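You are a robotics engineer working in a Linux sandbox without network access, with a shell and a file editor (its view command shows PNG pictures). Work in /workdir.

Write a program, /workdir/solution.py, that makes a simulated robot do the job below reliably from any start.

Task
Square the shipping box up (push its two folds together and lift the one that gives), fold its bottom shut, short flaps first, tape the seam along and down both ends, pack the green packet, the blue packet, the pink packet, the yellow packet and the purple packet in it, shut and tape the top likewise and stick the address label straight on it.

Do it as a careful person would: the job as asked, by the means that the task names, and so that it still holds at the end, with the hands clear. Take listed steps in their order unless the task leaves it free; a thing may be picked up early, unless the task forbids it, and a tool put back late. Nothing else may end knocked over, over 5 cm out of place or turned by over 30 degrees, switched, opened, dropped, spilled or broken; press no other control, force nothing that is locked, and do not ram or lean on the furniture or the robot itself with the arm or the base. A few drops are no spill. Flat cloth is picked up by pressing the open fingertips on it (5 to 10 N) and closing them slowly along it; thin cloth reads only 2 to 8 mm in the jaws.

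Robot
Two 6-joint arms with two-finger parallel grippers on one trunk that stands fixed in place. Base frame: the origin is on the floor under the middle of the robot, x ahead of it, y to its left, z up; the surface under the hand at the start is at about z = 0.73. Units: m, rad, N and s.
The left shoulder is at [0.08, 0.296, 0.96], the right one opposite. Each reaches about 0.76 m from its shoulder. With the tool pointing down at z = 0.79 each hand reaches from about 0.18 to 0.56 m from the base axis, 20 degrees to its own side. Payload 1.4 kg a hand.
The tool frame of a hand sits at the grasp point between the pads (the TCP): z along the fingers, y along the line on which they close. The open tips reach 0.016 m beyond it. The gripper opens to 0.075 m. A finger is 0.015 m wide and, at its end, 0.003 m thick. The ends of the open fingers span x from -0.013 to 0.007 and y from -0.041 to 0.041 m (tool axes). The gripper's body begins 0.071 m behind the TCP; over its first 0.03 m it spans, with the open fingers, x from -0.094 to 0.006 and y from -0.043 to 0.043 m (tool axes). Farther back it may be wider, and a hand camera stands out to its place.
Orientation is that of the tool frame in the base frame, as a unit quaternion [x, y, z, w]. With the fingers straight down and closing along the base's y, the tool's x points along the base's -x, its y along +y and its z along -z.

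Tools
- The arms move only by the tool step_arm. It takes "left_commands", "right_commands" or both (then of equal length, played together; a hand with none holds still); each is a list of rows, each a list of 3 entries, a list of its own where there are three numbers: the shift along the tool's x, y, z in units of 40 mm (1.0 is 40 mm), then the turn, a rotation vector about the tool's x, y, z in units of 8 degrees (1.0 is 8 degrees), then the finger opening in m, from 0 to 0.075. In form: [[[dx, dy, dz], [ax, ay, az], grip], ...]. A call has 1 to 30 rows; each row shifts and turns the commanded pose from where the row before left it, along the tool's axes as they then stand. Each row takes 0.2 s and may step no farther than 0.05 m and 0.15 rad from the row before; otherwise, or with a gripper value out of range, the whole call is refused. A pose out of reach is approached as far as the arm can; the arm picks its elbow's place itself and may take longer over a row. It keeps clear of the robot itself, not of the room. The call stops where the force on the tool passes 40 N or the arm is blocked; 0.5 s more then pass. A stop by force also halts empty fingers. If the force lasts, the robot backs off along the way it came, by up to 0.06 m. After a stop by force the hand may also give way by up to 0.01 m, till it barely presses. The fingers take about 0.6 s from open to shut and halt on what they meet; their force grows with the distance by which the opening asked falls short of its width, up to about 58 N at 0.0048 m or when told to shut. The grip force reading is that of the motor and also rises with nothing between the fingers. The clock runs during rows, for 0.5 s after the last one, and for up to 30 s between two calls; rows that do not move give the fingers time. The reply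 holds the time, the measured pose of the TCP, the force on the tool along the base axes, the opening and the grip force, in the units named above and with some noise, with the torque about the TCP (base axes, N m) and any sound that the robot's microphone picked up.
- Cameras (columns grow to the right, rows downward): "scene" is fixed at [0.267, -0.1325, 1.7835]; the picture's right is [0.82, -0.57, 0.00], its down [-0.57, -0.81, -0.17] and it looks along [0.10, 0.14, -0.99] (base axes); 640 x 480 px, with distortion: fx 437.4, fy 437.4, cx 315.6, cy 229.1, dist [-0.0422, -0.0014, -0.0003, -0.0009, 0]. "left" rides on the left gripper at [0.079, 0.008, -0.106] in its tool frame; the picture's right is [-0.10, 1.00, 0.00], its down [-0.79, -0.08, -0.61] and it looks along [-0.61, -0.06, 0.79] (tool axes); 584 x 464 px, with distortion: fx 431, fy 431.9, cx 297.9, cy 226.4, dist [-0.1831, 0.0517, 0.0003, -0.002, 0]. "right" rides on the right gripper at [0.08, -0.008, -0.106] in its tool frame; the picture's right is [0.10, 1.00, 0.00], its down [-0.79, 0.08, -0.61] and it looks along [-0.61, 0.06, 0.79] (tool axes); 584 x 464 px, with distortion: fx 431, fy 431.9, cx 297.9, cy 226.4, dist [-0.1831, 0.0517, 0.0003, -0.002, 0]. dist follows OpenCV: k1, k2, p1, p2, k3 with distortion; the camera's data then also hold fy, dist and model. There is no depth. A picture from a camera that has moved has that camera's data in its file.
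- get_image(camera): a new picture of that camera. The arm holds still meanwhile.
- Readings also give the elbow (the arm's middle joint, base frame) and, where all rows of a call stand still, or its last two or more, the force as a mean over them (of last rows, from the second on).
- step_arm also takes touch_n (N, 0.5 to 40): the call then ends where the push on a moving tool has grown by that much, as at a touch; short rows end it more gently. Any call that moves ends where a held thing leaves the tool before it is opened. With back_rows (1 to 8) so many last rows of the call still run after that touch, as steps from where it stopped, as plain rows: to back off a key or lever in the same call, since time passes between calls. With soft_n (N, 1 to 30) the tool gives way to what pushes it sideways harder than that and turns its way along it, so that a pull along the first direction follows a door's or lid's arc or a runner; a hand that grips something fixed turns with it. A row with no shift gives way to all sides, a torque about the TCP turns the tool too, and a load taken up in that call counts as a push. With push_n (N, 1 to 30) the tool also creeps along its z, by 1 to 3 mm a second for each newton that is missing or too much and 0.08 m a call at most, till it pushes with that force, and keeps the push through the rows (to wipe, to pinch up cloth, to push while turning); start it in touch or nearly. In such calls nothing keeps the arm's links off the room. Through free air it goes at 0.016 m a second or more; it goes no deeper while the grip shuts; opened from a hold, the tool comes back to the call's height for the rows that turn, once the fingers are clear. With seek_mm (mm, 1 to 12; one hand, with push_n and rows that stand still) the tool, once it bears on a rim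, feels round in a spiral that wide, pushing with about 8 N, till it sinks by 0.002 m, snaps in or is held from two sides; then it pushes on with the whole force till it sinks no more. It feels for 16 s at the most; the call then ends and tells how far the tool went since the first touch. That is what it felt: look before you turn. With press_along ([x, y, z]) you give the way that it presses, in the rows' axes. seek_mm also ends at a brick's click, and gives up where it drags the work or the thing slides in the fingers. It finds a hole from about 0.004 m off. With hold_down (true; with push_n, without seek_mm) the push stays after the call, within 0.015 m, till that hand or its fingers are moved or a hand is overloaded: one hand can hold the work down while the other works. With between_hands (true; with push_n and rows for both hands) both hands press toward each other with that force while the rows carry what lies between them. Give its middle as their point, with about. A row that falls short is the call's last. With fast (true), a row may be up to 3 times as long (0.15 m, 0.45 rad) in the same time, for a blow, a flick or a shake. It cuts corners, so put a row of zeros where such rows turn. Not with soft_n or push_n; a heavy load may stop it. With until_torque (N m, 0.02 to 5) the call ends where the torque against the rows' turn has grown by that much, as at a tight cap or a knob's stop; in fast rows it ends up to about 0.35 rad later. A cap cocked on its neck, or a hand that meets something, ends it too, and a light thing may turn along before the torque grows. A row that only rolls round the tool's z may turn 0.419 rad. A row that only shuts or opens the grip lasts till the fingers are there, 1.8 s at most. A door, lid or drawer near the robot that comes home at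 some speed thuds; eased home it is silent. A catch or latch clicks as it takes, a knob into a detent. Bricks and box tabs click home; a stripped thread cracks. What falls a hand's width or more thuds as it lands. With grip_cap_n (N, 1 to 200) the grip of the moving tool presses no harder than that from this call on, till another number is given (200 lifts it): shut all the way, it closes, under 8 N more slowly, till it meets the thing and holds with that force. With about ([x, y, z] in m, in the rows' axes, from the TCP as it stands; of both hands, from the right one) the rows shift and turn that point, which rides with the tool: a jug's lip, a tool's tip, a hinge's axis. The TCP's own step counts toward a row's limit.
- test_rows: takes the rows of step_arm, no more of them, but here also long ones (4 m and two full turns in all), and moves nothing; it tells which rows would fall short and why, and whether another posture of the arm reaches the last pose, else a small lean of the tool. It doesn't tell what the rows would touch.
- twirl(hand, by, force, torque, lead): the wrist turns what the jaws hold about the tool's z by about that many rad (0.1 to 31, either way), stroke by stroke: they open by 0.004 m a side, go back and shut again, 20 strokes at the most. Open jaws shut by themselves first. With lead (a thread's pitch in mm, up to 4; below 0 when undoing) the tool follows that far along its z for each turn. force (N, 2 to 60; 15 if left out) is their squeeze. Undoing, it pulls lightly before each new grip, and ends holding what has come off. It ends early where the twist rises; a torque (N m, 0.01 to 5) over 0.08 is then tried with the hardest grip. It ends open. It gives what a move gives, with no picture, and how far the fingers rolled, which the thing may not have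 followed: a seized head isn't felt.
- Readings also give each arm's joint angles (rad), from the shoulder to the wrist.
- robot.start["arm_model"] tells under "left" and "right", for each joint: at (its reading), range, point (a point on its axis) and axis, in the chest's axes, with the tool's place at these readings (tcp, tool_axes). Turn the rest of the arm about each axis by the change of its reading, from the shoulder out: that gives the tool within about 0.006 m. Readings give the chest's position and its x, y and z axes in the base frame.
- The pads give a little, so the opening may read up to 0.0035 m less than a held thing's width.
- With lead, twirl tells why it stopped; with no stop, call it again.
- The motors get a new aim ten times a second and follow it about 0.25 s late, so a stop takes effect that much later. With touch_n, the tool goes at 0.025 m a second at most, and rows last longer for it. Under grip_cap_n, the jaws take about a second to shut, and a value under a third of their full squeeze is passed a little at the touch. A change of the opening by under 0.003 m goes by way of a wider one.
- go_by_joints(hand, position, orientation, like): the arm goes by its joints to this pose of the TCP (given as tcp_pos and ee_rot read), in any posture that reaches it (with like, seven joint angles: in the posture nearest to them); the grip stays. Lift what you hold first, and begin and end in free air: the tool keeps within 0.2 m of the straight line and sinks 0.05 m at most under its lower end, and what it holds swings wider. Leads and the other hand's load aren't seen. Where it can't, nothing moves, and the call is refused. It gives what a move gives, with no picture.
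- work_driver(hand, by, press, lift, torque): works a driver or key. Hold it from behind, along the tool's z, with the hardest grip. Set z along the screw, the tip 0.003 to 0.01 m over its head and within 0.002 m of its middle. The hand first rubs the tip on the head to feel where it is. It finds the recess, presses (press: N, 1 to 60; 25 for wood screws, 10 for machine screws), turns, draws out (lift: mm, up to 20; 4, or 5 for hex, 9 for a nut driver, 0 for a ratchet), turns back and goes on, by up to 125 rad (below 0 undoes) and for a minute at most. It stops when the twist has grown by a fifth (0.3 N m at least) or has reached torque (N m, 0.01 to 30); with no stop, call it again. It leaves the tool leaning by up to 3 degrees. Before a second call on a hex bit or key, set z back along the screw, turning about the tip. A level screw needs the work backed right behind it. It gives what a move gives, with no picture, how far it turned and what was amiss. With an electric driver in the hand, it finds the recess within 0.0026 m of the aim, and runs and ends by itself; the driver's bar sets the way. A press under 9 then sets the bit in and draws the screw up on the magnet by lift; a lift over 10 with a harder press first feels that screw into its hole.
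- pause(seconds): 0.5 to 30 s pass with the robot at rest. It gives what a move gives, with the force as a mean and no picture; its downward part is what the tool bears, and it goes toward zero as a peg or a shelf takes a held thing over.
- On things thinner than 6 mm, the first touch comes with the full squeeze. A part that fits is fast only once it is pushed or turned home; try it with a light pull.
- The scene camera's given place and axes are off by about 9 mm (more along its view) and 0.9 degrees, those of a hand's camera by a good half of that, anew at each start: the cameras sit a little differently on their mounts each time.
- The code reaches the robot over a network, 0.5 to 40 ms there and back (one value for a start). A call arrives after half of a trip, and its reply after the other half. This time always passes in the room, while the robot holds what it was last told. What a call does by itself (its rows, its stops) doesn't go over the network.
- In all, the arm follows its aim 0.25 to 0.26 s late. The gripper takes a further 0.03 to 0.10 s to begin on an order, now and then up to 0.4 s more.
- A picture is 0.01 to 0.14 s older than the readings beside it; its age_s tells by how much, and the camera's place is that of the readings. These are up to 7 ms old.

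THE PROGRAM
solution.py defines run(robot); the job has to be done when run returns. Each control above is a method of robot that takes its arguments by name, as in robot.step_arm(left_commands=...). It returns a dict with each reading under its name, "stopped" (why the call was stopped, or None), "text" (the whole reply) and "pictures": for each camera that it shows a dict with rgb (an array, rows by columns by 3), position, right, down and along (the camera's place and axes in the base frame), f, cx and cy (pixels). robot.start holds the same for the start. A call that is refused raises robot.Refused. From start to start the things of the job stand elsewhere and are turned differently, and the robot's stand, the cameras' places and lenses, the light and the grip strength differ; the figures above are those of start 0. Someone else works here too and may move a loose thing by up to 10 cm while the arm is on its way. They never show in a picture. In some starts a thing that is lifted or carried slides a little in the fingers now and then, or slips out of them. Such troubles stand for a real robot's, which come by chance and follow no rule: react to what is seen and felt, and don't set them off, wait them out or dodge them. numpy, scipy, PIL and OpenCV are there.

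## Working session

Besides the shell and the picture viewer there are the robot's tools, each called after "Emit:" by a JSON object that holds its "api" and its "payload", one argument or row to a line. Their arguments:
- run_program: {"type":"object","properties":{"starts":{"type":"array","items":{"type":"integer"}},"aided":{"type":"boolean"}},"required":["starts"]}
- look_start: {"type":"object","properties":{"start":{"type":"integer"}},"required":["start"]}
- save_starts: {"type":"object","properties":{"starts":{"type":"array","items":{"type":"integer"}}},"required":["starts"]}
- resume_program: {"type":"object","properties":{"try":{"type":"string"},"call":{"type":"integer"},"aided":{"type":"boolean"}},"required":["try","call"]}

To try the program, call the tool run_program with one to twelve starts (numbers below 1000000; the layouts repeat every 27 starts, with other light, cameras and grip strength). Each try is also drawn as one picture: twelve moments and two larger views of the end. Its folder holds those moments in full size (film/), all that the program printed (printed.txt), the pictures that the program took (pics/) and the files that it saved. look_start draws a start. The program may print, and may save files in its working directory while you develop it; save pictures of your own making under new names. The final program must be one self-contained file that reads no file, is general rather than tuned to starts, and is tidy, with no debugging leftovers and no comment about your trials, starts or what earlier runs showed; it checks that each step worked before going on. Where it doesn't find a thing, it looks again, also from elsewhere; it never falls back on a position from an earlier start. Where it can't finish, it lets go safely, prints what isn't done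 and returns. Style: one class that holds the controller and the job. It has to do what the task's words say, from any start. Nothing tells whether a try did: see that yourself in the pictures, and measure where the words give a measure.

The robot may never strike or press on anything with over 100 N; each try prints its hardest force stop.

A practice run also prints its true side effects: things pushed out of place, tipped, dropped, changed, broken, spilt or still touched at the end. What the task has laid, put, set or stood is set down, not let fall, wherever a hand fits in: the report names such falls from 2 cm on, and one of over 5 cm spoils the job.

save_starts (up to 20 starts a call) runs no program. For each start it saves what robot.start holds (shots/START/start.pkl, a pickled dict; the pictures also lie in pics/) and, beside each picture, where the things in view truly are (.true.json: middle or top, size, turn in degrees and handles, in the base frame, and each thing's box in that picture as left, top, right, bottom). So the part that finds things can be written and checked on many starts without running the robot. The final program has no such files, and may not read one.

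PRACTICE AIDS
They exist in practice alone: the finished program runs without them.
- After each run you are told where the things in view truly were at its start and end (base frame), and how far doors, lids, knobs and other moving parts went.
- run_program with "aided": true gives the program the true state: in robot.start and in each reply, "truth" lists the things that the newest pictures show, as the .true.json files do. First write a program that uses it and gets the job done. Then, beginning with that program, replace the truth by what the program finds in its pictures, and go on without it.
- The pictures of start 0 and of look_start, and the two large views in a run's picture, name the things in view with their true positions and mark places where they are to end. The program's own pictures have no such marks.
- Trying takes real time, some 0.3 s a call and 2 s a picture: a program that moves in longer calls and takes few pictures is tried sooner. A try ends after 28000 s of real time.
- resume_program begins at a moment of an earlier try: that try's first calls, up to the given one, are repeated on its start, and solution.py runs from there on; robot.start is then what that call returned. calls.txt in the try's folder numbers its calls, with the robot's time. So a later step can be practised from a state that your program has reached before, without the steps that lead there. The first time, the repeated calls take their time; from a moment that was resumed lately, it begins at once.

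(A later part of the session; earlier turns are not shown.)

```bash
cd /workdir; cat src/30_calib.py src/35_see.py
```

```text
    # ---------------------------------------------------------------- cameras

    def camera_pose(self, name, q=None):
        place, rot = self.mount[name]
        if name == "scene":
            return place, rot
        tcp, tool = self.pose_at(name, self.joints(name) if q is None else q)
        return tcp + tool @ place, tool @ rot

    def look(self, name):
        """A new picture, with the calibrated place of its camera."""
        place, rot = self.camera_pose(name)
        view = dict(name=name, rgb=np.ascontiguousarray(self.robot.get_image(camera=name)["pictures"][name]["rgb"]),
                    place=place, rot=rot, q=None if name == "scene" else self.joints(name))
        return dict(view, clear=self.clear_of_robot(view))

    def project(self, view, points):
        """Pixels of points; those behind the camera or far outside its lens come out negative."""
        matrix, (k1, k2, p1, p2, _) = self.lens[view["name"]]
        local = (points - view["place"]) @ view["rot"]
        depth = np.maximum(local[..., 2], 1e-3)
        x, y = local[..., 0] / depth, local[..., 1] / depth
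        r2 = x * x + y * y
        gain = 1 + k1 * r2 + k2 * r2 * r2
        u = (x * gain + 2 * p1 * x * y + p2 * (r2 + 2 * x * x)) * matrix[0, 0] + matrix[0, 2]
        v = (y * gain + 2 * p2 * x * y + p1 * (r2 + 2 * y * y)) * matrix[1, 1] + matrix[1, 2]
        return np.where((r2 < 1.5)[..., None], np.stack([u, v], -1), -99.0)

    def undistort(self, view, pixels):
        matrix, dist = self.lens[view["name"]]
        pixels = np.asarray(pixels, float).reshape(-1, 1, 2)
        return cv2.undistortPointsIter(pixels, matrix, dist, None, None, (3, 30, 1e-6))[:, 0]

    def rays(self, view, pixels):
        flat = self.undistort(view, pixels)
        rays = np.c_[flat, np.ones(len(flat))] @ view["rot"].T
        return rays / np.linalg.norm(rays, axis=1)[:, None]

    def on_plane(self, view, pixels, height):
        rays = self.rays(view, pixels)
        return view["place"] + rays * ((height - view["place"][2]) / rays[:, 2:])

    def clear_of_robot(self, view):
        """Mask of the pixels that the arms do not cover."""
        mask, focal = np.full(view["rgb"].shape[:2], 255, np.uint8), self.lens[view["name"]][0][0, 0]
        for hand in HANDS:
            if hand == view["name"]:
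                own = dict(zip(("place", "rot"), self.mount[hand]), name=hand)
                for side in (1, -1):
                    pixels = self.project(own, (FINGER + Y * self.state[hand + "_finger_gap"] / 2) * [1, side, 1])
                    cv2.fillConvexPoly(mask, cv2.convexHull(pixels[pixels[:, 1] > 0].astype(np.int32)), 0)
                mask[int(0.77 * len(mask)):] = 0
                continue
            balls = self.body(hand, self.joints(hand))
            sizes = focal * (1.3 * balls[:, 3] + 0.016) / np.maximum((balls[:, :3] - view["place"]) @ view["rot"][:, 2], 0.05)
            for (u, v), size in zip(self.project(view, balls[:, :3]), sizes):
                if u != -99:
                    cv2.circle(mask, (int(u), int(v)), int(size), 0, -1)
        return mask

    # ---------------------------------------------------------------- calibration

    def find_tracks(self, views):
        """Features seen in three or more views: rows of (view, point, x, y) and a first guess of the points."""
        sift, matcher = cv2.SIFT_create(1500, contrastThreshold=0.012, enable_precise_upscale=True), cv2.BFMatcher()
        found = []
        for view in views:
            grey = cv2.cvtColor(view["rgb"], cv2.COLOR_RGB2GRAY)
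            keys, codes = sift.detectAndCompute(grey, view["clear"])
            found.append((self.undistort(view, [key.pt for key in keys]), np.sqrt(codes / codes.sum(1)[:, None])))
        parent = {}

        def root(node):
            while parent.setdefault(node, node) != node:
                node = parent[node]
            return node

        for i, (flat_i, codes_i) in enumerate(found):
            for k, (flat_k, codes_k) in enumerate(found[:i]):
                pairs = np.array([(a.queryIdx, a.trainIdx) for a, b in matcher.knnMatch(codes_i, codes_k, k=2)
                                  if a.distance < 0.75 * b.distance])
                if len(pairs) < 10:
                    continue
                good = cv2.findEssentialMat(flat_i[pairs[:, 0]], flat_k[pairs[:, 1]], np.eye(3), cv2.RANSAC, 0.999, 0.0025)[1]
                if good is not None and good.sum() >= 10:
                    for a, b in pairs[good[:, 0] > 0]:
                        parent[root((i, a))] = root((k, b))
        groups = {}
        for node in list(parent):
            groups.setdefault(root(node), []).append(node)
        rows, points = [], []
        for group in groups.values():
            if len(group) < 3 or len({i for i, _ in group}) < len(group):
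                continue
            rays = np.array([unit(views[i]["rot"] @ np.r_[found[i][0][a], 1]) for i, a in group])
            eyes = np.array([views[i]["place"] for i, _ in group])
            across = np.eye(3) - rays[:, :, None] * rays[:, None]
            if np.linalg.eigvalsh(across.sum(0))[0] < 0.03:
                continue
            point = np.linalg.solve(across.sum(0), np.einsum("nij,nj->i", across, eyes))
            agree = np.sum((point - eyes) * rays, 1) / np.linalg.norm(point - eyes, axis=1)
            if 0.65 < point[2] < 1.15 and agree.min() > np.cos(0.14):
                rows += [(i, len(points), *found[i][0][a]) for i, a in group]
                points.append(point)
        return np.array(rows), np.array(points)

    def adjust(self, views, rows, points):
        """Bundle adjustment for the joints' offsets and the cameras' mounts. Returns good features per view."""
        count = len(views)
        cam, pt, seen = rows[:, 0].astype(int), rows[:, 1].astype(int), rows[:, 2:]
        places, rots = np.array([v["place"] for v in views]), np.array([v["rot"] for v in views])
        given = dict(self.mount)
        slot = {"left": 6 * count, "right": 6 * count + 12, "scene": 6 * count + 24}
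        arm_spread = np.r_[np.radians([1.5, 0.7, 0.7, 2.5, 2.5, 3.0]), 0.004, 0.004, 0.007, np.radians([0.35] * 3)]
        spread = np.r_[arm_spread, arm_spread, [0.01] * 3, np.radians([0.8] * 3)]
        unknown = np.zeros(30)
        for i in range(30):
            arm = points[pt] - places[cam]
            local = np.einsum("nji,nj->ni", rots[cam], arm)
            error = (local[:, :2] / local[:, 2:] - seen) * 430
            lens = np.zeros((len(local), 2, 3))
            lens[:, 0, 0] = lens[:, 1, 1] = 430 / local[:, 2]
            lens[:, :, 2] = -430 * local[:, :2] / local[:, 2:] ** 2
            by_point = lens @ rots[cam].transpose(0, 2, 1)
            by_cam = np.concatenate([-by_point, by_point @ skew(arm)], 2)
            size = np.linalg.norm(error, axis=1)
            scale = max(0.5, 20 * 0.78 ** i)
            weight = (1 / (1 + (size / scale) ** 2) / scale ** 2)[:, None, None]
            normal, slope = np.zeros((6 * count + 30, 6 * count + 30)), np.zeros(6 * count + 30)
            point_normal, point_slope = np.tile(np.eye(3) * 100, (len(points), 1, 1)), np.zeros((len(points), 3))
            np.add.at(point_normal, pt, weight * by_point.transpose(0, 2, 1) @ by_point)
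            np.add.at(point_slope, pt, np.einsum("nij,ni->nj", by_point * weight, error))
            link = np.zeros((count + 5, len(points), 6, 3))
            link[cam, pt] = weight * by_cam.transpose(0, 2, 1) @ by_point
            for k, view in enumerate(views):
                name, own = view["name"], slice(6 * k, 6 * k + 6)
                jac = (by_cam * np.sqrt(weight))[cam == k].reshape(-1, 6)
                normal[own, own] += jac.T @ jac
                slope[own] += jac.T @ (error * np.sqrt(weight[:, 0]))[cam == k].ravel()
                place, rot = self.camera_pose(name, view["q"])
                jac = np.zeros((6, len(slope)))
                jac[:, own] = np.eye(6)
                if name == "scene":
                    jac[:, slot[name]:] = -np.eye(6)
                    trust = np.full(6, 1e4)
                else:
                    _, tool, pivots, spins = self.forward(name, self.true_joints(name, view["q"]))
                    jac[:, slot[name]:slot[name] + 6] = -np.vstack([cross(spins, place - pivots).T, spins.T])
                    jac[:, slot[name] + 6:slot[name] + 12] = -np.kron(np.eye(2), tool)
                    trust = 1 / np.r_[[0.0007] * 3, np.radians([0.12] * 3)]
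                jac *= trust[:, None]
                normal += jac.T @ jac
                slope += jac.T @ (np.r_[places[k] - place, turn_of(rots[k] @ rot.T)] * trust)
            normal[-30:, -30:] += np.diag(spread ** -2.0)
            slope[-30:] += unknown / spread ** 2
            inverse = np.linalg.inv(point_normal)
            reduced = (link @ inverse).transpose(0, 2, 1, 3).reshape(len(slope), -1)
            link = link.transpose(0, 2, 1, 3).reshape(len(slope), -1)
            step = -np.linalg.solve(normal - reduced @ link.T, slope - reduced @ point_slope.ravel())
            points = points - np.einsum("nij,nj->ni", inverse, point_slope + (link.T @ step).reshape(-1, 3))
            moves = step[:-30].reshape(-1, 6)
            places, rots = places + moves[:, :3], Rotation.from_rotvec(moves[:, 3:]).as_matrix() @ rots
            unknown += step[-30:]
            self.offset = {"left": unknown[:6].copy(), "right": unknown[12:18].copy()}
            for name, change in (("left", unknown[6:12]), ("right", unknown[18:24]), ("scene", unknown[24:])):
                self.mount[name] = (given[name][0] + change[:3], turn(change[3:]) @ given[name][1])
        for view, place, rot in zip(views, places, rots):
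            view["place"], view["rot"] = place, rot
        return points[np.bincount(pt[size < 1.5], minlength=len(points)) > 2], np.bincount(cam[size < 1.5], minlength=count)

    def calibrate(self):
        """Look at the table from many postures and work out where the hands and the cameras truly are."""
        self.swing(left=PARK, right=PARK)
        views = [self.look("scene")]
        for hand in HANDS:
            for q in TOUR - np.eye(6)[0] * (0.3 if hand == "left" else 0.0):
                self.swing(**{hand: q})
                views.append(self.look(hand))
            self.swing(**{hand: PARK})
        self.adjust(views, *self.find_tracks(views))
        return views

    def shift_frame(self, rot, shift, views=()):
        """Restate the arms, the scene camera and the views in a frame moved by rot and shift."""
        self.base = (rot @ self.base[0], rot @ self.base[1] + shift)
        self.mount["scene"] = (rot @ self.mount["scene"][0] + shift, rot @ self.mount["scene"][1])
        for view in views:
            view["place"], view["rot"] = rot @ view["place"] + shift, rot @ view["rot"]


    # ---------------------------------------------------------------- finding outlines

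    @staticmethod
    def sample(image, pixels):
        pixels = pixels.astype(np.float32)
        return cv2.remap(image, pixels[..., 0], pixels[..., 1], cv2.INTER_LINEAR)

    def plan(self, view, image, height):
        """An image of a view as it falls on a level plane."""
        return self.sample(image, self.project(view, np.stack(np.broadcast_arrays(PLAN_X[:, None], PLAN_Y, height), -1)))

    @staticmethod
    def colours(view):
        """For each pixel the logarithms of red and of blue over green, and of blue."""
        if "colours" not in view:
            logs = np.log(cv2.GaussianBlur(view["rgb"].astype(np.float32), (0, 0), 0.7) + 5)
            view["colours"] = np.dstack([logs[..., ::2] - logs[..., 1:2], logs[..., 2]])
        return view["colours"]

    def table_grey(self, views):
        """The commonest greyish colour on the table in a camera's views."""
        middle = (np.abs(PLAN_X - 0.5) < 0.22)[:, None] & (np.abs(PLAN_Y - 0.17) < 0.42)
        seen = np.vstack([self.plan(view, self.colours(view), TABLE)[middle & (self.plan(view, view["clear"], TABLE) == 255)]
                          for view in views])
        grey = np.array([0.05, -0.02])
        for radius in (0.15, 0.1, 0.06, 0.04):
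            grey = np.median(seen[np.linalg.norm(seen[:, :2] - grey[:2], axis=1) < radius], 0)
        return grey.astype(np.float32)

    def likeness(self, view, name):
        """How much each pixel looks like a thing, from 0 to 1."""
        colours = self.colours(view) - self.grey[view["name"]]
        if name == "label":
            return np.clip(0.35 + colours[..., 2] / 0.8, 0, 1)
        size = np.hypot(*HUES[name])
        u, v = np.float32(HUES[name] / size)
        along, off = colours[..., 0] * u + colours[..., 1] * v, np.abs(colours[..., 0] * v - colours[..., 1] * u)
        return np.float32(np.clip(1.5 * along / size - 0.5, 0, 1) * np.clip(2 - off / (0.02 + 0.17 * np.abs(along)), 0, 1))

    @staticmethod
    def cover(view, blocks, height):
        """The cells of a plan that blocks cover in a view."""
        cells, eye = np.zeros((len(PLAN_X), len(PLAN_Y)), np.uint8), view["place"]
        for centre, rot, half in blocks:
            corners = centre + (CORNERS * half) @ rot.T - eye
            flat = eye + corners * (height - eye[2]) / np.minimum(corners[:, 2:], -0.01)
            polygon = np.round((flat[:, 1::-1] - [PLAN_Y[0], PLAN_X[0]]) / CELL * 8).astype(np.int32)
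            cv2.fillConvexPoly(cells, cv2.convexHull(polygon), 1, shift=3)
        return cells

    def in_sight(self, view, hiders, height):
        """The cells of a plan that neither the robot nor anything higher hides."""
        higher = [block for block in hiders if block[0][2] + np.abs(block[1][2]) @ block[2] > height + 0.01]
        return np.float32((self.plan(view, view["clear"], height) == 255) & (self.cover(view, higher, height) == 0))

    def search(self, name, view, shape, guess, turns, reach, hiders):
        """Where near a guess (x, y, yaw) a shape best covers the thing's colour: the score, the share in sight and the place."""
        height = np.mean([centre[2] for centre, _, _ in shape(*guess)])
        known = self.in_sight(view, hiders, height)
        seen = self.plan(view, self.likeness(view, name), height) * known
        for turns, reach in ((turns, reach), (np.arange(-9, 10, 3), 0.03)):
            found = []
            near = (np.hypot(PLAN_X[:, None] - guess[0], PLAN_Y - guess[1]) <= reach).astype(np.uint8)
            row, column = int((guess[0] - PLAN_X[0]) / CELL), int((guess[1] - PLAN_Y[0]) / CELL)
            for turned in turns:
                inside = self.cover(view, shape(guess[0], guess[1], guess[2] + turned), height)
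                ring = cv2.dilate(inside, np.ones((7, 7), np.uint8)) - inside
                ring[row, column] |= 1 - inside[row, column]
                left, top, width, depth = cv2.boundingRect(inside + ring)
                window = np.s_[top:top + depth, left:left + width]
                total = partial(cv2.filter2D, ddepth=-1, anchor=(column - left, row - top), borderType=cv2.BORDER_CONSTANT)
                scores = total(seen - 0.35 * known, kernel=np.float32(inside[window])) - total(seen, kernel=np.float32(ring[window]))
                _, score, _, (k, i) = cv2.minMaxLoc(scores, near)
                found.append((score / (0.65 * inside.sum() + 1),
                              (guess[0] + (i - row) * CELL, guess[1] + (k - column) * CELL, guess[2] + turned)))
            score, guess = max(found)
        inside = self.cover(view, shape(*guess), height)
        return score, (known * inside).sum() / max(inside.sum(), 1), np.array(guess)

    @staticmethod
    def first_hit(eye, points, blocks):
        """How far along the way from the eye to each point the nearest block begins; infinite where there is none."""
        centres, rots, halves = blocks
        start, way = (eye - centres)[:, None] @ rots, (points - eye) @ rots + 1e-12
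        ends = np.array([(sign * halves[:, None] - start) / way for sign in (1, -1)])
        enter, leave = ends.min(0).max(-1), ends.max(0).min(-1)
        return np.where((enter < leave) & (leave > 0), enter, np.inf).min(0)

    @staticmethod
    def edge_points(blocks, spacing=0.007):
        """Points along the edges of blocks, and the edges' directions."""
        points, directions = [], []
        for centre, rot, half in blocks:
            for axis in range(3):
                count = int(2 * half[axis] / spacing + 0.5)
                shares = np.eye(3)[axis] * ((2 * np.arange(count) + 1) / max(count, 1))[:, None]
                points.append(centre + ((CORNERS[CORNERS[:, axis] < 0, None] + shares) * half).reshape(-1, 3) @ rot.T)
                directions.append(np.tile(rot[:, axis], (4 * count, 1)))
        return np.vstack(points), np.vstack(directions)

    def find_edges(self, name, view, points, directions, blocks, hiders, reach):
        """Of the points on the outline in a view: their indices, the outward directions, and how far out the true edge lies."""
        eye, sides = view["place"], cross(directions, points - view["place"])
        sides /= np.linalg.norm(sides, axis=1)[:, None]
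        covered = [np.isfinite(self.first_hit(eye, points + sides * offset, blocks)) for offset in (-0.0002, 0.0002)]
        sides *= np.where(covered[0], 1, -1)[:, None]
        index = np.flatnonzero(covered[0] != covered[1])
        step = np.linalg.norm(points.mean(0) - eye) / self.lens[view["name"]][0][0, 0] / 2
        offsets = step * np.arange(-int(reach / step) - 7, int(reach / step) + 8)
        if len(index):
            index = index[np.isinf(self.first_hit(eye, points[index] + sides[index] * 0.004, blocks))]
        if len(index):
            index = index[(self.first_hit(eye, points[index], hiders) > 0.99) & (
                self.sample(view["clear"], self.project(view, points[index, None] + sides[index, None] * offsets[::4, None])) == 255).all(1)]
        if not len(index):
            return index, sides[index], np.zeros(0), np.zeros(0)
        pixels = self.project(view, points[index, None] + sides[index, None] * offsets[:, None])
        sums = np.cumsum(self.sample(self.likeness(view, name), pixels), 1)
        within = (sums[:, 5:-5] - sums[:, :-10]) / 5
        drop = np.maximum(within - (sums[:, 10:] - sums[:, 5:-5]) / 5, 0)
        rgb = self.sample(view["rgb"].astype(np.float32), pixels)
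        slope = np.linalg.norm(rgb[:, 7:-3] - rgb[:, 4:-6], axis=2)
        merit = (drop + 0.1 * within) * slope * np.exp(-0.5 * (offsets[5:-5] / reach) ** 2)
        best, rows = np.clip(merit.argmax(1), 1, merit.shape[1] - 2), np.arange(len(index))
        before, peak, after = (slope[rows, best + k] for k in (-1, 0, 1))
        nudge = np.clip((after - before) / np.maximum(2 * (2 * peak - before - after), 1e-3), -1, 1)
        weights = np.maximum(np.clip(4 * drop[rows, best] - 0.6, 0, 1), 0.5 * within[rows, best] * (peak > 25))
        return index, sides[index], offsets[best + 5] + step * (0.5 + nudge), weights

    def fit(self, name, views, shape, guess, spread, hiders):
        """Adjust the values of a shape till its outline lies on the thing's edges. Returns them and the share that does."""
        values, spread = np.array(guess, float), np.array(spread, float)
        for reach in (0.016, 0.011, 0.007, 0.005, 0.004):
            blocks = shape(*values)
            points, directions = self.edge_points(blocks)
            moves = np.stack([self.edge_points(shape(*values + step))[0] - points for step in np.diag(spread) / 100], -1) * 100
            index, sides, offsets, weights = (np.concatenate(part) for part in zip(
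                *[self.find_edges(name, view, points, directions, stack(blocks), stack(hiders), reach) for view in views]))
            jac, step = np.einsum("ni,nik->nk", sides, moves[index]), np.zeros(len(values))
            for scale in np.array([1.0, 0.6, 0.4, 0.3, 0.3]) * reach:
                trust = weights / (1 + ((offsets - jac @ step) / scale) ** 2) ** 2 / 0.003 ** 2
                step = np.linalg.solve(jac.T * trust @ jac + np.eye(len(step)), jac.T * trust @ offsets + (guess - values) / spread)
            values = values + step * spread
        return values, (weights * (np.abs(offsets - jac @ step) < 0.0025)).sum() / max(len(index), 20)
```

```bash
cd /workdir; cat src/40_box.py src/42_find.py src/45_square.py src/50_turn.py
```

```text
    # ---------------------------------------------------------------- the box's shape

    @staticmethod
    def panels(box):
        """Blocks of the four walls, the bottom's flaps and the top's. Axes: along the crease, away from it, outward."""
        lean = np.array([-np.cos(np.radians(box.skew)), np.sin(np.radians(box.skew)), 0])
        side = np.array([lean[1], -lean[0], 0])
        along, outward = np.array([lean, -lean, X, -X]), np.array([side, -side, -Y, Y])
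        middle = np.array([X * LENGTH, -X * LENGTH, -lean * WIDTH, lean * WIDTH]) / 2 + outward * CARD / 2
        span = np.array([WIDTH, WIDTH, LENGTH, LENGTH]) / 2
        blocks = [(middle[i], np.column_stack([along[i], Z, outward[i]]), (span[i], HALF_HEIGHT[i], CARD / 2)) for i in range(4)]
        for end, up in enumerate((-Z, Z)):
            for i, angle in enumerate(np.radians(box.flaps[end])):
                away, face = up * np.cos(angle) - outward[i] * np.sin(angle), outward[i] * np.cos(angle) + up * np.sin(angle)
                blocks.append((middle[i] + up * HALF_HEIGHT[i] + away * FLAP / 2, np.column_stack([along[i], away, face]),
                               (span[i] - 0.003, FLAP / 2, CARD / 2)))
        return [(box.centre + box.rot @ centre, box.rot @ rot, np.array(half)) for centre, rot, half in blocks]

    # ---------------------------------------------------------------- finding the things

    def flat_box(self, x, y, yaw):
        return self.set_on_table(Box(np.array([x, y, 0.0]), about(Z, yaw) @ np.column_stack([Y, Z, X]), 2, np.zeros((2, 4))))

    def level(self, views):
        """Find the flat box, and tilt the frame till the box lies level on the table. Returns the turn and the shift."""
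        score, _, guess = self.search("box", views[0], lambda *values: self.panels(self.flat_box(*values)), (0.42, 0.15, 0),
                                      range(-45, 46, 10), 0.35, self.fixed)
        box = self.flat_box(*guess)
        values, share = self.fit("box", views, lambda *values: self.panels(box._replace(
            centre=box.centre + values[:3], rot=turn(values[3:]) @ box.rot)), np.zeros(6), [0.02] * 3 + [0.05] * 3, self.fixed)
        if score < 0.5 or share < 0.5:
            raise Setback("the flat box isn't in sight")
        rot = turn(values[3:] * [-1, -1, 0])
        self.box = self.flat_box(*guess[:2] + values[:2], guess[2] + np.degrees(values[5]))
        return rot, self.box.centre - rot @ (box.centre + values[:3])

    def find_leaflet(self, points):
        """The leaflet that leans behind the work, as a wide wall through the features on it."""
        points, best = points[(points[:, 0] > self.box.centre[0] + 0.15) & (points[:, 2] > TABLE + 0.04) & (points[:, 1] > -0.12)], []
        for _ in range(300 * (len(points) > 8)):
            a, b, c = points[self.random.choice(len(points), 3, replace=False)]
            normal = unit(cross(b - a, c - a) + 1e-9)
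            on = points[np.abs((points - a) @ normal) < 0.004]
            if abs(normal[0]) > 0.6 and len(on) > len(best):
                best = on
        if len(best) < 8:
            raise Setback("the leaflet isn't in sight")
        normal = np.linalg.svd(best - best.mean(0))[2][2]
        rot = axes(Z - normal * normal[2], Y - normal * normal[1])
        foot = best.mean(0) - rot[:, 2] * (best[:, 2].mean() - TABLE) / rot[2, 2]
        return foot + rot @ [0.003, 0, 0.17], rot, np.array([0.003, 0.33, 0.17])

    def find_table_edge(self, view):
        """How far ahead the table begins: the farthest long line with something darker on its near side."""
        known = self.in_sight(view, self.solids(), TABLE) * (self.cover(view, self.panels(self.box), TABLE) == 0)
        bright, columns = self.plan(view, self.colours(view)[..., 2], TABLE), np.flatnonzero(np.abs(PLAN_Y - 0.2) < 0.38)
        steps = np.where(np.minimum(known[3:], known[:-3]) > 0, np.minimum(bright[3:] - bright[:-3], 0.3), 0.0)
        lines = [(steps[np.round(row + slope * (columns - columns.mean())).astype(int), columns].mean(), PLAN_X[row + 2])
                 for row in range(15, int((self.box.centre[0] - PLAN_X[0]) / CELL)) for slope in np.linspace(-0.07, 0.07, 15)]
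        return max([x for strength, x in lines if strength > max(0.06, 0.9 * max(lines)[0])], default=0.2)

    def locate(self, name, views, guess=None):
        """Search the first view for a thing, and fit its outline in all. Returns the score, the share in sight and its pose."""
        hiders = self.solids(but=[name])

        def pose(x, y, yaw):
            return np.array([x, y, HEIGHTS[name]]), about(Z, yaw)

        def shape(*values):
            return placed(OUTLINES[name], *pose(*values))

        wide = 180 if name == "gun" else 50 if name == "label" else 90
        if guess is None:
            score, seen, values = self.search(name, views[0], shape, (0.48, 0.45 if name == "gun" else 0.1, 0), range(-wide, wide, 12), 0.45, hiders)
        else:
            score, seen, values = self.search(name, views[0], shape, (*guess[0][:2], heading(guess[1][:, 0])), [0], 0.003, hiders)
        values, share = self.fit(name, views, shape, values, [0.01, 0.01, 8], hiders)
        return score, seen, pose(*values), share

    def locate_box(self, views, box, reach, skews, loose=()):
        """Find the box within reach of an expected state, with one of some skews; loose flaps may stand at any angle."""
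        hiders, end = self.solids(but=["box"]), int(box.rot[2, 2] > 0.5)

        def state(x, y, yaw, skew, *flaps):
            return self.set_on_table(Box(np.array([x, y, 0.0]), about(Z, yaw) @ box.rot, skew,
                                         box.flaps + np.outer(np.arange(2) == end, flaps or np.zeros(4))))

        score, seen, guess = max((self.search("box", views[0], lambda *values: self.panels(state(*values, skew)), (*box.centre[:2], 0),
                                              range(-30, 31, 10) if reach > 0.05 else [0], reach, hiders) + (skew,) for skew in skews),
                                 key=lambda found: found[0])[:3]
        values, share = self.fit("box", views, lambda *values: self.panels(state(*values)), [*guess, skews[0], 0, 0, 0, 0],
                                 [0.01, 0.01, 5, 8 if len(skews) > 1 else 0.5] + [15 if k in loose else 0.8 for k in range(4)], hiders)
        return score, seen, state(*values), share

    # ---------------------------------------------------------------- squaring

    @staticmethod
    def flat_frame(box):
        """The point on the table under the flat box's left fold, and axes that run ahead, to the left and up."""
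        frame = about(Z, heading(box.rot[:, 0]) - 90)
        return np.r_[box.centre[:2], TABLE] + frame @ Y * (LENGTH + WIDTH) / 2, frame

    def slide_flat(self, origin, frame):
        """Press on the flat box with both hands and draw it over the table."""
        start = self.flat_frame(self.box)
        routes = {}
        for hand, y in (("left", -0.04), ("right", -0.25)):
            def route(*angles):
                return [touch(o + f @ [-0.03, y, z], f @ leaning(*angles), 0.0, -Z * push) for (o, f), z, push in (
                    (start, 0.04, 0), (start, 0.018, 0), (start, 0.009, 3), ((origin, frame), 0.009, 3), ((origin, frame), 0.04, 0))]
            choice = self.choose(hand, route, [0, -20, -40], [40, 30, 40], first=[15, 0 if hand == "left" else 20, 0])
            self.travel(hand, choice.path[0], 0.0)
            routes[hand] = choice.route
        for k, speed in ((1, 0.08), (2, 0.02), (3, 0.05), (4, 0.06)):
            self.move(speed, **{hand: route[k] for hand, route in routes.items()})

    def tips(self, hand):
        place, rot = self.pose(hand)
        return place + rot[:, 2] * 0.015

    def span(self):
        return np.linalg.norm(self.tips("left") - self.tips("right"))

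    @staticmethod
    def fold_ways(frame, left, right, force, skew=0.0, down=0.0):
        """Waypoints for shut fingertips on the two folds, pushing them together."""
        push = unit(left - right) * force
        opened = np.clip((skew - 20) / 100, 0, 1.1)
        return dict(left=touch(left, frame @ leaning(10, -27 - 13 * opened, 15), 0.0, -push - Z * down),
                    right=touch(right, frame @ leaning(24 - 4 * opened, 29 + opened, -18), 0.0, push - Z * down))

    def move_both(self, speed, steps):
        self.move(speed, **{hand: [step[hand] for step in steps] for hand in HANDS})

    def square_once(self, height, spot):
        """Push the folds together, lift them till the walls give, and open the box beyond square. False if it stayed flat."""
        origin, frame = self.flat_frame(self.box)

        def flat(out, lifts, force=0.0, down=0.0):
            return self.fold_ways(frame, origin + frame @ [0.0, out, lifts[0]],
                                  origin + frame @ [0.0, -LENGTH - WIDTH - out, lifts[1]], force, 0, down)

        def arc(skew, tilt, force, out=0.0):
            long = LENGTH * np.array([0, np.cos(np.radians(tilt)), np.sin(np.radians(tilt))])
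            short = WIDTH * np.array([0, -np.cos(np.radians(skew - tilt)), np.sin(np.radians(skew - tilt))])
            share = np.clip((skew - 30) / 60, 0, 1)
            hinge = origin + frame @ [0.0, -LENGTH, 0.0045] + share * np.r_[spot - (origin - frame[:, 1] * LENGTH / 2)[:2], 0]
            apart = unit(long - short) * out
            return self.fold_ways(frame, hinge + frame @ (long + apart * [1, 1, 0]), hinge + frame @ (short - apart), force, skew)

        for hand, way in flat(0.012, (0.03, 0.03)).items():
            self.travel(hand, self.posture(hand, *way[:2]), 0.0)
        self.move_both(0.02, [flat(0.012, (0.002, 0.002), down=2)])
        level = np.array([self.tips(hand)[2] for hand in HANDS]) - TABLE + [0.0, height]
        self.move_both(0.02, [flat(0.012, level + 0.001), flat(0.003, level, 1), flat(0.003, level, 5)])
        self.say('level', level, [self.tips(hand)[2] - TABLE for hand in HANDS], self.span())
        if self.span() > 0.395:
            self.move_both(0.04, [flat(0.003, level + [0.03, 0.026], 7)])
        if self.span() > 0.395:
            self.move_both(0.1, [flat(0.003, level + [0.03, 0.026], 12)])
            before = self.span()
            self.move_both(0.1, [flat(0.003, level + [0.03, 0.026], 27)] * 2); true_box(self, ())
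            self.move_both(0.05, [arc(27, 11, 22), arc(38, 14, 11)]); true_box(self, ())
            self.say('span', before, self.span())
            if 0.33 < self.span() < before - 0.008:
                self.move_both(0.09, [arc(55, 16, 6), arc(75, 19, 4), arc(95, 23, 3), arc(115, 28, 3), arc(135, 33, 4)]); true_box(self, ())
                self.state = self.robot.pause(seconds=8); true_box(self, ())
                away = arc(88, 0.7, 0, 0.035)
                self.move_both(0.09, [arc(120, 26, 2), arc(108, 17, 1.5), arc(96, 6, 1), arc(90, 0.7, 0.3), away,
                                      {hand: way._replace(place=way.place + Z * 0.02) for hand, way in away.items()}])
                return True
            if self.span() > 0.33:
                self.move_both(0.06, [flat(0.003, level + 0.01, 5), flat(0.003, level + 0.001, 2), flat(0.014, level + 0.003)])
        self.move_both(0.08, [flat(0.014, (0.04, 0.04))])
        return False

    # ---------------------------------------------------------------- turning the box

    def set_on_table(self, box, lift=0.0):
        """The same box with its lowest corner on the table, or so far above it."""
        lowest = min(centre[2] - np.abs(rot[2]) @ half for centre, rot, half in self.panels(box))
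        return box._replace(centre=box.centre + Z * (TABLE + lift - lowest))

    def side_for(self, hand, pair):
        """Of two facing walls or flaps, the one on that hand's side."""
        return max(pair, key=lambda index: SIDE[hand] * self.panels(self.box)[index][0][1])

    def plan_turn(self, pair, spot, swing, roll, driver, raised=0.0, spins=(-180, 180)):
        """Routes that hold the box between two walls as in a lathe, roll it, swing it round and set it down at a spot.

        The driver's open fingertips roll it; the other hand's shut fingers are a pivot.
        """
        box = self.box
        axis = self.panels(box)[self.side_for("left", pair)][1][:, 2]
        shares = np.r_[0, 0, np.linspace(0, 1, 7), 1, 1]
        lifts = np.r_[0, 0, [0.03] * 7, 0, 0]
        outs = np.r_[0.025, [0] * 9, 0.025]
        states = [self.set_on_table(box._replace(centre=box.centre + (np.r_[spot, 0] - box.centre) * share,
                                                 rot=about(Z, swing * share) @ about(axis, roll * share) @ box.rot), up)
                  for share, up in zip(shares, lifts)]
        scenes = [self.blocks(state) for state in states]

        def grips(hand):
            for state, share, out in zip(states, shares, outs):
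                centre, rot, _ = self.panels(state)[self.side_for(hand, pair)]
                yield centre + rot[:, 2] * (CARD / 2 + out) + rot[:, 1] * raised, rot, share

        def drive(held, spin, *leans):
            return [touch(point, rot @ about(Z, spin) @ about(Y, 180 + np.interp(share, [0, 1], leans)), OPEN)
                    for point, rot, share in held]

        def pivot(held, spin, across, down):
            return [touch(point, about(Z, heading(-rot[:, 2]) + across) @ about(Y, 90 + down) @ about(Z, spin), 0.0)
                    for point, rot, _ in held]

        return states, {
            driver: self.choose(driver, partial(drive, list(grips(driver))), [spins[0], -42, -42], [spins[1], 42, 42], scenes),
            OTHER[driver]: self.choose(OTHER[driver], partial(pivot, list(grips(OTHER[driver]))), [-110, -35, 0], [110, 35, 40],
                                       scenes)}

    def turn_box(self, states, choices, squeeze=7.0):
        routes = {hand: choice.route for hand, choice in choices.items()}
        for hand, choice in choices.items():
            self.travel(hand, choice.path[0], choice.route[0].opening)
        pressed = {hand: [way._replace(push=unit(far.place + far.rot[:, 2] * 0.015 - way.place - way.rot[:, 2] * 0.015) * squeeze)
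                          for way, far in zip(routes[hand], routes[OTHER[hand]])] for hand in HANDS}
        self.move(0.04, **{hand: [routes[hand][1], pressed[hand][1]] for hand in HANDS}); slips(self)
        for part in (slice(2, 3), slice(3, 5), slice(5, 7), slice(7, 9), slice(9, 10)):
            self.move(0.08, **{hand: route[part] for hand, route in pressed.items()}); slips(self)
        self.move(0.05, **{hand: route[-2:] for hand, route in routes.items()})
        self.box = states[-1]

    def steer_box(self, spot, swing):
        """Pinch an upright long flap and slide the box to a spot, swinging it round."""
        box = self.box
        states = [box._replace(centre=box.centre + np.r_[spot - box.centre[:2], 0] * share, rot=about(Z, swing * share) @ box.rot)
                  for share in np.r_[0, np.linspace(0, 1, 5), 1]]

        def route(index, spin, along, lean):
            ways = []
            for state, depth in zip(states, [-0.025] + [0.02] * 5 + [-0.025]):
                centre, rot, _ = self.panels(state)[4 + 4 * self.upper_end() + index]
                tool = axes(-rot[:, 1], rot[:, 2] * spin) @ about(Y, lean)
                ways.append(touch(centre + rot @ [along, FLAP / 2 - depth, 0], tool, 0.04))
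            return ways

        scenes = [self.blocks(state) for state in states]
        hand, choice = max(((hand, self.choose(hand, partial(route, index, spin), [-0.08, -60], [0.08, 60], scenes, tries=50))
                            for hand in HANDS for index in (2, 3) for spin in (1, -1)), key=lambda found: found[1].score)
        self.say("steer", hand, choice.score, choice.values)
        self.travel(hand, choice.path[0], 0.04)
        self.move(0.07, **{hand: choice.route[1]})
        self.fingers(4, **{hand: 0.0})
        self.move(0.1, wait=1, **{hand: [way._replace(opening=0.0) for way in choice.route[2:-1]]})
        self.fingers(3, **{hand: 0.04})
        self.move(0.1, **{hand: choice.route[-1]})
        self.box = states[-1]
```

```bash
cd /workdir; cat src/55_flaps.py src/60_gun.py src/65_tape.py
```

```text
    # ---------------------------------------------------------------- flaps

    def upper_end(self):
        return int(self.box.rot[2, 2] > 0)

    def seam(self):
        """The middle of the box's upper face, and axes along the seam (away and to the left), across it and up."""
        along = self.box.rot[:, 0] * np.sign(self.box.rot[:, 0] @ [1, 1, 0])
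        return self.box.centre + Z * (HALF_HEIGHT[2] + CARD / 2), about(Z, heading(along))

    def with_flaps(self, angles):
        """The box with some of its upper flaps (index -> angle) set anew."""
        flaps = self.box.flaps.astype(float)
        for index, angle in angles.items():
            flaps[self.upper_end(), index] = angle
        return self.box._replace(flaps=flaps)

    def fold_tracks(self, pair, onward):
        """States of the box as two facing flaps fold together, and for each hand the point of its flap and the push on it.

        The pushes cancel. They trail the flaps' turn, so that the flap that stands more upright bears the greater moment.
        """
        angles = (0, 0, 14, 30, 48, *onward)
        states = [self.with_flaps(dict.fromkeys(pair, angle)) for angle in angles]
        tracks = {hand: [] for hand in HANDS}
        for k, (state, angle) in enumerate(zip(states, angles)):
            for hand in HANDS:
                centre, rot, half = self.panels(state)[4 + 4 * self.upper_end() + self.side_for(hand, pair)]
                push = rot @ [0, np.interp(angle, [0, 30, 60, 100], [0.1, 0.5, 0.5, 0.0]), -1] * np.interp(angle, *CREASE)
                reach = REACH[pair[0]]
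                tracks[hand].append((centre + rot @ [0, reach - FLAP / 2, 0.003 if k else 0.025], push * 2 * half[0] / reach))
        return states, tracks

    def plan_fold(self, hand, pair, states, track, others):
        """A route on which the shut fingertips follow a track on their flap."""
        outward = self.panels(self.box)[self.side_for(hand, pair)][1][:, 2]
        along = cross(Z, outward)
        angles = np.array([state.flaps[self.upper_end(), self.side_for(hand, pair)] for state in states])

        def route(spin, twist, *leans):
            inward, sideways = np.interp(angles, [0, 92, 145], leans[:3]), np.interp(angles, [0, 92, 145], leans[3:])
            return [touch(point, about(outward, sideways[k]) @ about(along, inward[k]) @ axes(-Z, along)
                          @ about(Z, spin + twist * angles[k] / angles[-1]), 0.0, push) for k, (point, push) in enumerate(track)]

        scenes, plans = [self.blocks(state) for state in states], []
        for spin in (165, 90, 150, 0, -90):
            plans.append(self.choose(hand, route, [spin - 45, -40, 40, 10, -15, -45, -45, -30], [spin + 45, 40, 70, 60, 40, 45, 45, 30],
                                     scenes, others, first=[spin, 0, 50, 38, 12, 0, 0, 0], tries=250))
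            if plans[-1].score > 0.85:
                break
        return max(plans, key=lambda plan: plan.score)

    def plan_short(self, deepest):
        """Routes for both hands; the first keeps to its own side of the box."""
        states, tracks = self.fold_tracks((0, 1), (72, 92, (92 + deepest) / 2, deepest))
        middle, frame = self.seam()
        fence = np.array([(*middle + frame @ [0.016, b, h], 0, 0) for b in np.arange(-0.08, 0.09, 0.02) for h in np.arange(0, 0.2, 0.02)])
        right = self.plan_fold("right", (0, 1), states, tracks["right"], [fence] * len(states))
        return dict(right=right, left=self.plan_fold("left", (0, 1), states, tracks["left"], [self.body("right", q, 0.0) for q in right.path]))

    def fold_short(self, deepest=144, hold=10):
        """Fold both short flaps and hold them overbent till they stay."""
        plans = self.plan_short(deepest)
        self.say("short", *[(plan.score, plan.values) for plan in plans.values()])
        for hand, plan in plans.items():
            self.travel(hand, plan.path[0], 0.0)
        for part in (slice(1, 5), slice(5, None)):
            self.move(0.07, **{hand: plan.route[part] for hand, plan in plans.items()}); true_box(self, ())
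        self.state = self.robot.pause(seconds=hold); true_box(self, ())
        self.move(0.1, **{hand: [way._replace(push=np.zeros(3)) for way in plan.route[-2:3:-1]] for hand, plan in plans.items()}); true_box(self, ())

    def astride(self, point, slant, pitch, push=np.zeros(3), opening=0.0, tilt=0.0):
        """The right hand with its right fingertip on a point and the other, raised by a tilt, toward the far side of the seam."""
        tool = self.seam()[1] @ about(Z, slant) @ about(X, tilt) @ about(Y, 90 + pitch)
        return touch(point + tool[:, 1] * opening / 2, tool, opening, np.r_[push, cross(tool @ [0, -opening / 2, 0.015], push)])

    def plan_long(self):
        """Routes for both hands; the right one ends with its fingers spread on both flaps, clear of the tape's start.

        Fingertips stick on card, so the hand tilts to lift the one that travels as the fingers spread.
        """
        states, tracks = self.fold_tracks((2, 3), (68, 90, 90, 90, 90))
        along = self.seam()[1][:, 0]
        shares = [state.flaps[self.upper_end(), self.side_for("right", (2, 3))] / 90 for state in states]
        openings, tilts = [0.0] * (len(states) - 2) + [SPREAD] * 2, [0] * (len(states) - 3) + [10, 10, 0]

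        def route(shift, slant, pitch, first_slant, first_pitch):
            return [self.astride(point + along * shift, np.interp(share, [0, 1], [first_slant, slant]),
                                 np.interp(share, [0, 1], [first_pitch, pitch]), push * (1 + 0.015 * tilt), opening, tilt)
                    for (point, push), share, opening, tilt in zip(tracks["right"], shares, openings, tilts)]

        right = self.choose("right", route, [0.0, 42, 42, 55, 10], [0.08, 54, 75, 90, 25], [self.blocks(state) for state in states],
                            [None] * (len(states) - 1) + [self.gun_sweep(slice(5))], first=[0.05, 50, 62, 65, 18], tries=400,
                            cost=np.array([1, 0.003, 0.008, 0, 0]))
        left = self.plan_fold("left", (2, 3), states, [(point + along * right.values[0], push) for point, push in tracks["left"]],
                              [self.body("right", q, opening) for q, opening in zip(right.path, openings)])
        return left, right

    def fold_long(self):
        """Fold both long flaps and leave the right hand holding them."""
        left, right = self.plan_long()
        self.say("long", left.score, left.values, right.score, right.values)
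        self.travel("right", right.path[0], 0.0)
        self.travel("left", left.path[0], 0.0)
        for part in (slice(1, 5), slice(5, 7)):
            self.move(0.06, left=left.route[part], right=right.route[part]); true_box(self, ())
        shut, spread = right.route[7:9]
        self.move(0.06, right=[Way(*(a + (b - a) * share for a, b in zip(shut, spread))) for share in np.minimum(np.arange(8) / 5, 1)]); astraddle(self)
        self.move(0.06, right=self.bear_down("right", right.route[-1], 13.5)); astraddle(self)
        off = left.route[-1]._replace(push=np.zeros(3))
        self.move(0.06, left=[off, off._replace(place=off.place - off.rot[:, 2] * 0.02 + Z * 0.01)]); astraddle(self)

    # ---------------------------------------------------------------- the tape gun

    @staticmethod
    def gun_blocks(centre, rot):
        return [(centre + rot @ middle, rot, np.array(half)) for middle, half in GUN_PARTS]

    def set_gun(self, centre, rot):
        self.gun = (centre, rot)
        self.things["gun"] = self.gun_blocks(centre, rot)

    @staticmethod
    def gun_grasp(lean, backward):
        """The TCP and the tool's axes in the gun's frame."""
        return touch(HANDLE, leaning(lean, 0, 180 * backward))[:2]

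    def set_held(self, held):
        """Note how the left hand holds the gun."""
        self.held = held
        ring = np.array([(np.cos(a), np.sin(a), 0) for a in np.arange(0, 6.28, 0.524)])
        outline = np.vstack([ROLL + ring * ROLL_RADIUS, [(0.1, -0.05, 0), (0.127, -0.026, 0), (-0.02, -0.035, 0)]])
        points = np.vstack([outline + Z * GUN_HEIGHT, outline - Z * GUN_HEIGHT])
        want = np.minimum(BERTH, 0.06 * np.linalg.norm((points - ROLLER)[:, :2], axis=1))
        balls = np.vstack([np.c_[points, 0 * want, want], [(*ROLLER + Z * z, ROLLER_RADIUS, 0) for z in (-0.018, 0.018)],
                           [(u, -0.0175, 0, 0.016, 0.01) for u in (-0.14, -0.11, -0.08)]])
        balls[:, :3] = (balls[:, :3] - held[0]) @ held[1]
        self.cargo["left"] = balls
        self.load["left"] = (GUN_MASS, (GUN_BALANCE - held[0]) @ held[1])

    def gun_way(self, place, rot, point=np.zeros(3), push=np.zeros(3)):
        """The waypoint that brings a point of the held gun to a place, pushing there."""
        arm = rot @ (point - self.held[0])
        return Way(place - arm, rot @ self.held[1], None, np.r_[push, np.cross(arm, push)])

    def gun_pose(self):
        place, tool = self.pose("left")
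        rot = tool @ self.held[1].T
        return place - rot @ self.held[0], rot

    def grasp_route(self, centre, rot, lean, backward):
        place, tool = self.gun_grasp(lean, backward)
        return [Way(centre + rot @ place + Z * height, rot @ tool, 0.05) for height in (0.07, 0.0)]

    def take_gun(self, lean, backward):
        centre, rot = self.gun
        over, down = self.grasp_route(centre, rot, lean, backward)
        self.travel("left", self.posture("left", *over[:2]), 0.05)
        self.move(0.08, left=down)
        self.fingers(5, left=0.0)
        place, tool = self.pose("left")
        held = rot.T @ (place - centre)
        held[1] = HANDLE[1]
        self.set_held((held, axes(rot.T @ tool[:, 2] * [1, 0, 1], -Y if backward else Y)))
        del self.things["gun"]
        self.move(0.05, left=self.gun_way(centre + Z * 0.05, rot))

    def lay_gun(self, centre, rot):
        over = self.gun_way(centre + Z * 0.05, rot)
        self.travel("left", self.posture("left", *over[:2]), speed=0.15)
        self.move(0.06, left=self.gun_way(centre + Z * 0.012, rot))
        self.move(0.02, left=self.gun_way(centre - Z * 0.002, rot))
        centre, rot = self.gun_pose()
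        self.load["left"], self.cargo["left"] = None, np.zeros((0, 5))
        self.fingers(2, left=0.0)
        self.fingers(4, left=0.05)
        place, tool = self.target("left")
        self.move(0.08, left=Way(place + Z * 0.07, tool))
        self.set_gun(np.r_[centre[:2], TABLE + GUN_HEIGHT], about(Z, heading(rot[:, 0])))

    def park_gun(self, left_of):
        """Move the gun to a place to the left of the work where it can be taken either way round."""
        self.gun_home = home, home_rot = self.gun
        nearest = (home + home_rot @ [-0.155, 0, 0])[0] - 0.01
        outline = np.array([(-0.155, -0.03, 0), (-0.02, -0.05, 0), (-0.02, 0.06, 0), (0.09, 0.06, 0), (0.153, -0.063, 0)])

        def pose(x, y, yaw):
            rot = about(Z, yaw)
            corners = outline @ rot.T
            return np.array([nearest + x - corners[:, 0].min(), left_of + y - corners[:, 1].min(), home[2]]), rot

        def route(lean, *rest):
            return (self.grasp_route(home, home_rot, lean, False) + self.grasp_route(*pose(*rest), lean, False)
                    + self.grasp_route(*pose(*rest), BACKWARD_LEAN, True))

        choice = self.choose("left", route, [0, -0.05, 0, -100], [45, 0.06, 0.08, -10], [self.blocks(but=["gun"])] * 6,
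                             first=[20, 0.02, 0, -30], tries=400)
        self.say("park", choice.score, choice.values)
        self.gun_lean, self.gun_rest = choice.values[0], pose(*choice.values[1:])
        self.take_gun(self.gun_lean, False)
        self.lay_gun(*self.gun_rest)

    def return_gun(self):
        self.take_gun(self.gun_lean, False)
        self.lay_gun(*self.gun_home)

    # ---------------------------------------------------------------- taping

    def roller_way(self, along, height, tilt, normal=0.0, force=0.0):
        """The gun, nose down and tilted, with its roller on a point of the box; the surface's normal is turned from upright."""
        middle, frame = self.seam()
        outward = frame @ about(Y, normal) @ Z
        rot = frame @ about(Y, -tilt) @ np.column_stack([-Z, -X, Y])
        return self.gun_way(middle + frame @ [along, 0, height] + outward * ROLLER_RADIUS, rot, ROLLER, -outward * force)

    def tape_route(self):
        """The gun's poses from the near wall over the top to the far wall, the cut and the way back."""
        return [self.roller_way(*place) for place in (
            (-END - 0.014, -TAIL, 0, -90), (-END, -TAIL, 0, -90), (-END, 0.008, 0, -90), (-END + 0.03, 0, 0), (-0.06, 0, 0),
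            (0, 0, -10), (0.06, 0, -25), (0.085, 0, LAST_TILT), (END + 0.015, 0, LAST_TILT), (END, -TAIL, LAST_TILT, 90),
            (END + 0.02, -TAIL, CUT_TILT, 90), (END + 0.02, 0.015, CUT_TILT, 90))]

    def gun_sweep(self, part):
        """The balls that the left arm and the gun fill on a part of the taping route."""
        kept = self.held, self.load["left"], self.cargo["left"]
        self.set_held(self.gun_grasp(BACKWARD_LEAN, True))
        balls = np.vstack([self.body("left", self.inverse("left", *way[:2]), 0.022) for way in self.tape_route()[part]])
        self.held, self.load["left"], self.cargo["left"] = kept
        return balls

    def roller(self):
        """Where the roller's axle is, along the seam, across it and above it."""
        (middle, frame), (centre, rot) = self.seam(), self.gun_pose()
        return (centre + rot @ ROLLER - middle) @ frame

    def tape_seam(self):
        """Roll the tape up the near wall, along the seam and down the far wall, and cut it. The right hand holds the box."""
        way, (middle, frame) = self.roller_way, self.seam()

        def roll(*ways, speed=0.05):
            self.move(speed, left=list(ways)); where(self)
            return str(self.state.get("heard"))

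        def aside(along, *angles):
            return [self.astride(middle + frame @ [along, -0.062, height], *angles) for height in (0.025, 0.002)]

        hold = self.choose("right", aside, [-0.04, 40, 30], [0.03, 110, 70], others=[self.gun_sweep(slice(4, None))] * 2)
        self.say("hold", hold.score, hold.values)
        self.travel("left", self.posture("left", *self.tape_route()[0][:2]), speed=0.15)
        roll(way(-END, -TAIL, 0, -90), way(-END, -TAIL, 0, -90, WALL_PRESS), speed=0.03)
        roll(way(-END, -0.01, 0, -90, WALL_PRESS), way(-END, 0.008, 0, -90, 2.5), speed=0.04)
        if self.roller()[0] < -END:
            raise Setback("the roller didn't get onto the box")
        roll(way(-END + 0.03, 0, 0, 0, TOP_PRESS), way(-0.06, 0, 0, 0, TOP_PRESS))
        place, tool = self.target("right")
        self.move(0.12, right=[Way(place, tool), Way(place + Z * 0.02, tool), hold.route[0], self.bear_down("right", hold.route[1], 12)])
        roll(way(0, 0, -10, 0, TOP_PRESS), way(0.06, 0, -25, 0, TOP_PRESS), way(0.085, 0, LAST_TILT, 0, TOP_PRESS))
        lead = self.roller()[0] - 0.085
        roll(way(END - lead, 0, LAST_TILT, 0, TOP_PRESS), way(END + 0.012 - lead, 0, LAST_TILT, 0, 4.5), speed=0.04)
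        if self.roller()[2] > 0.003:
            raise Setback("the roller didn't get over the far edge")
        roll(way(END, -0.02, LAST_TILT, 90), way(END, -0.02, LAST_TILT, 90, WALL_PRESS), way(END, -TAIL, LAST_TILT, 90, WALL_PRESS), speed=0.04)
        roll(way(END, -TAIL, CUT_TILT, 90, 2.0), speed=0.04)
        roll(*self.tape_route()[-2:], speed=0.08)
        self.move(0.12, right=hold.route[::-1])
```

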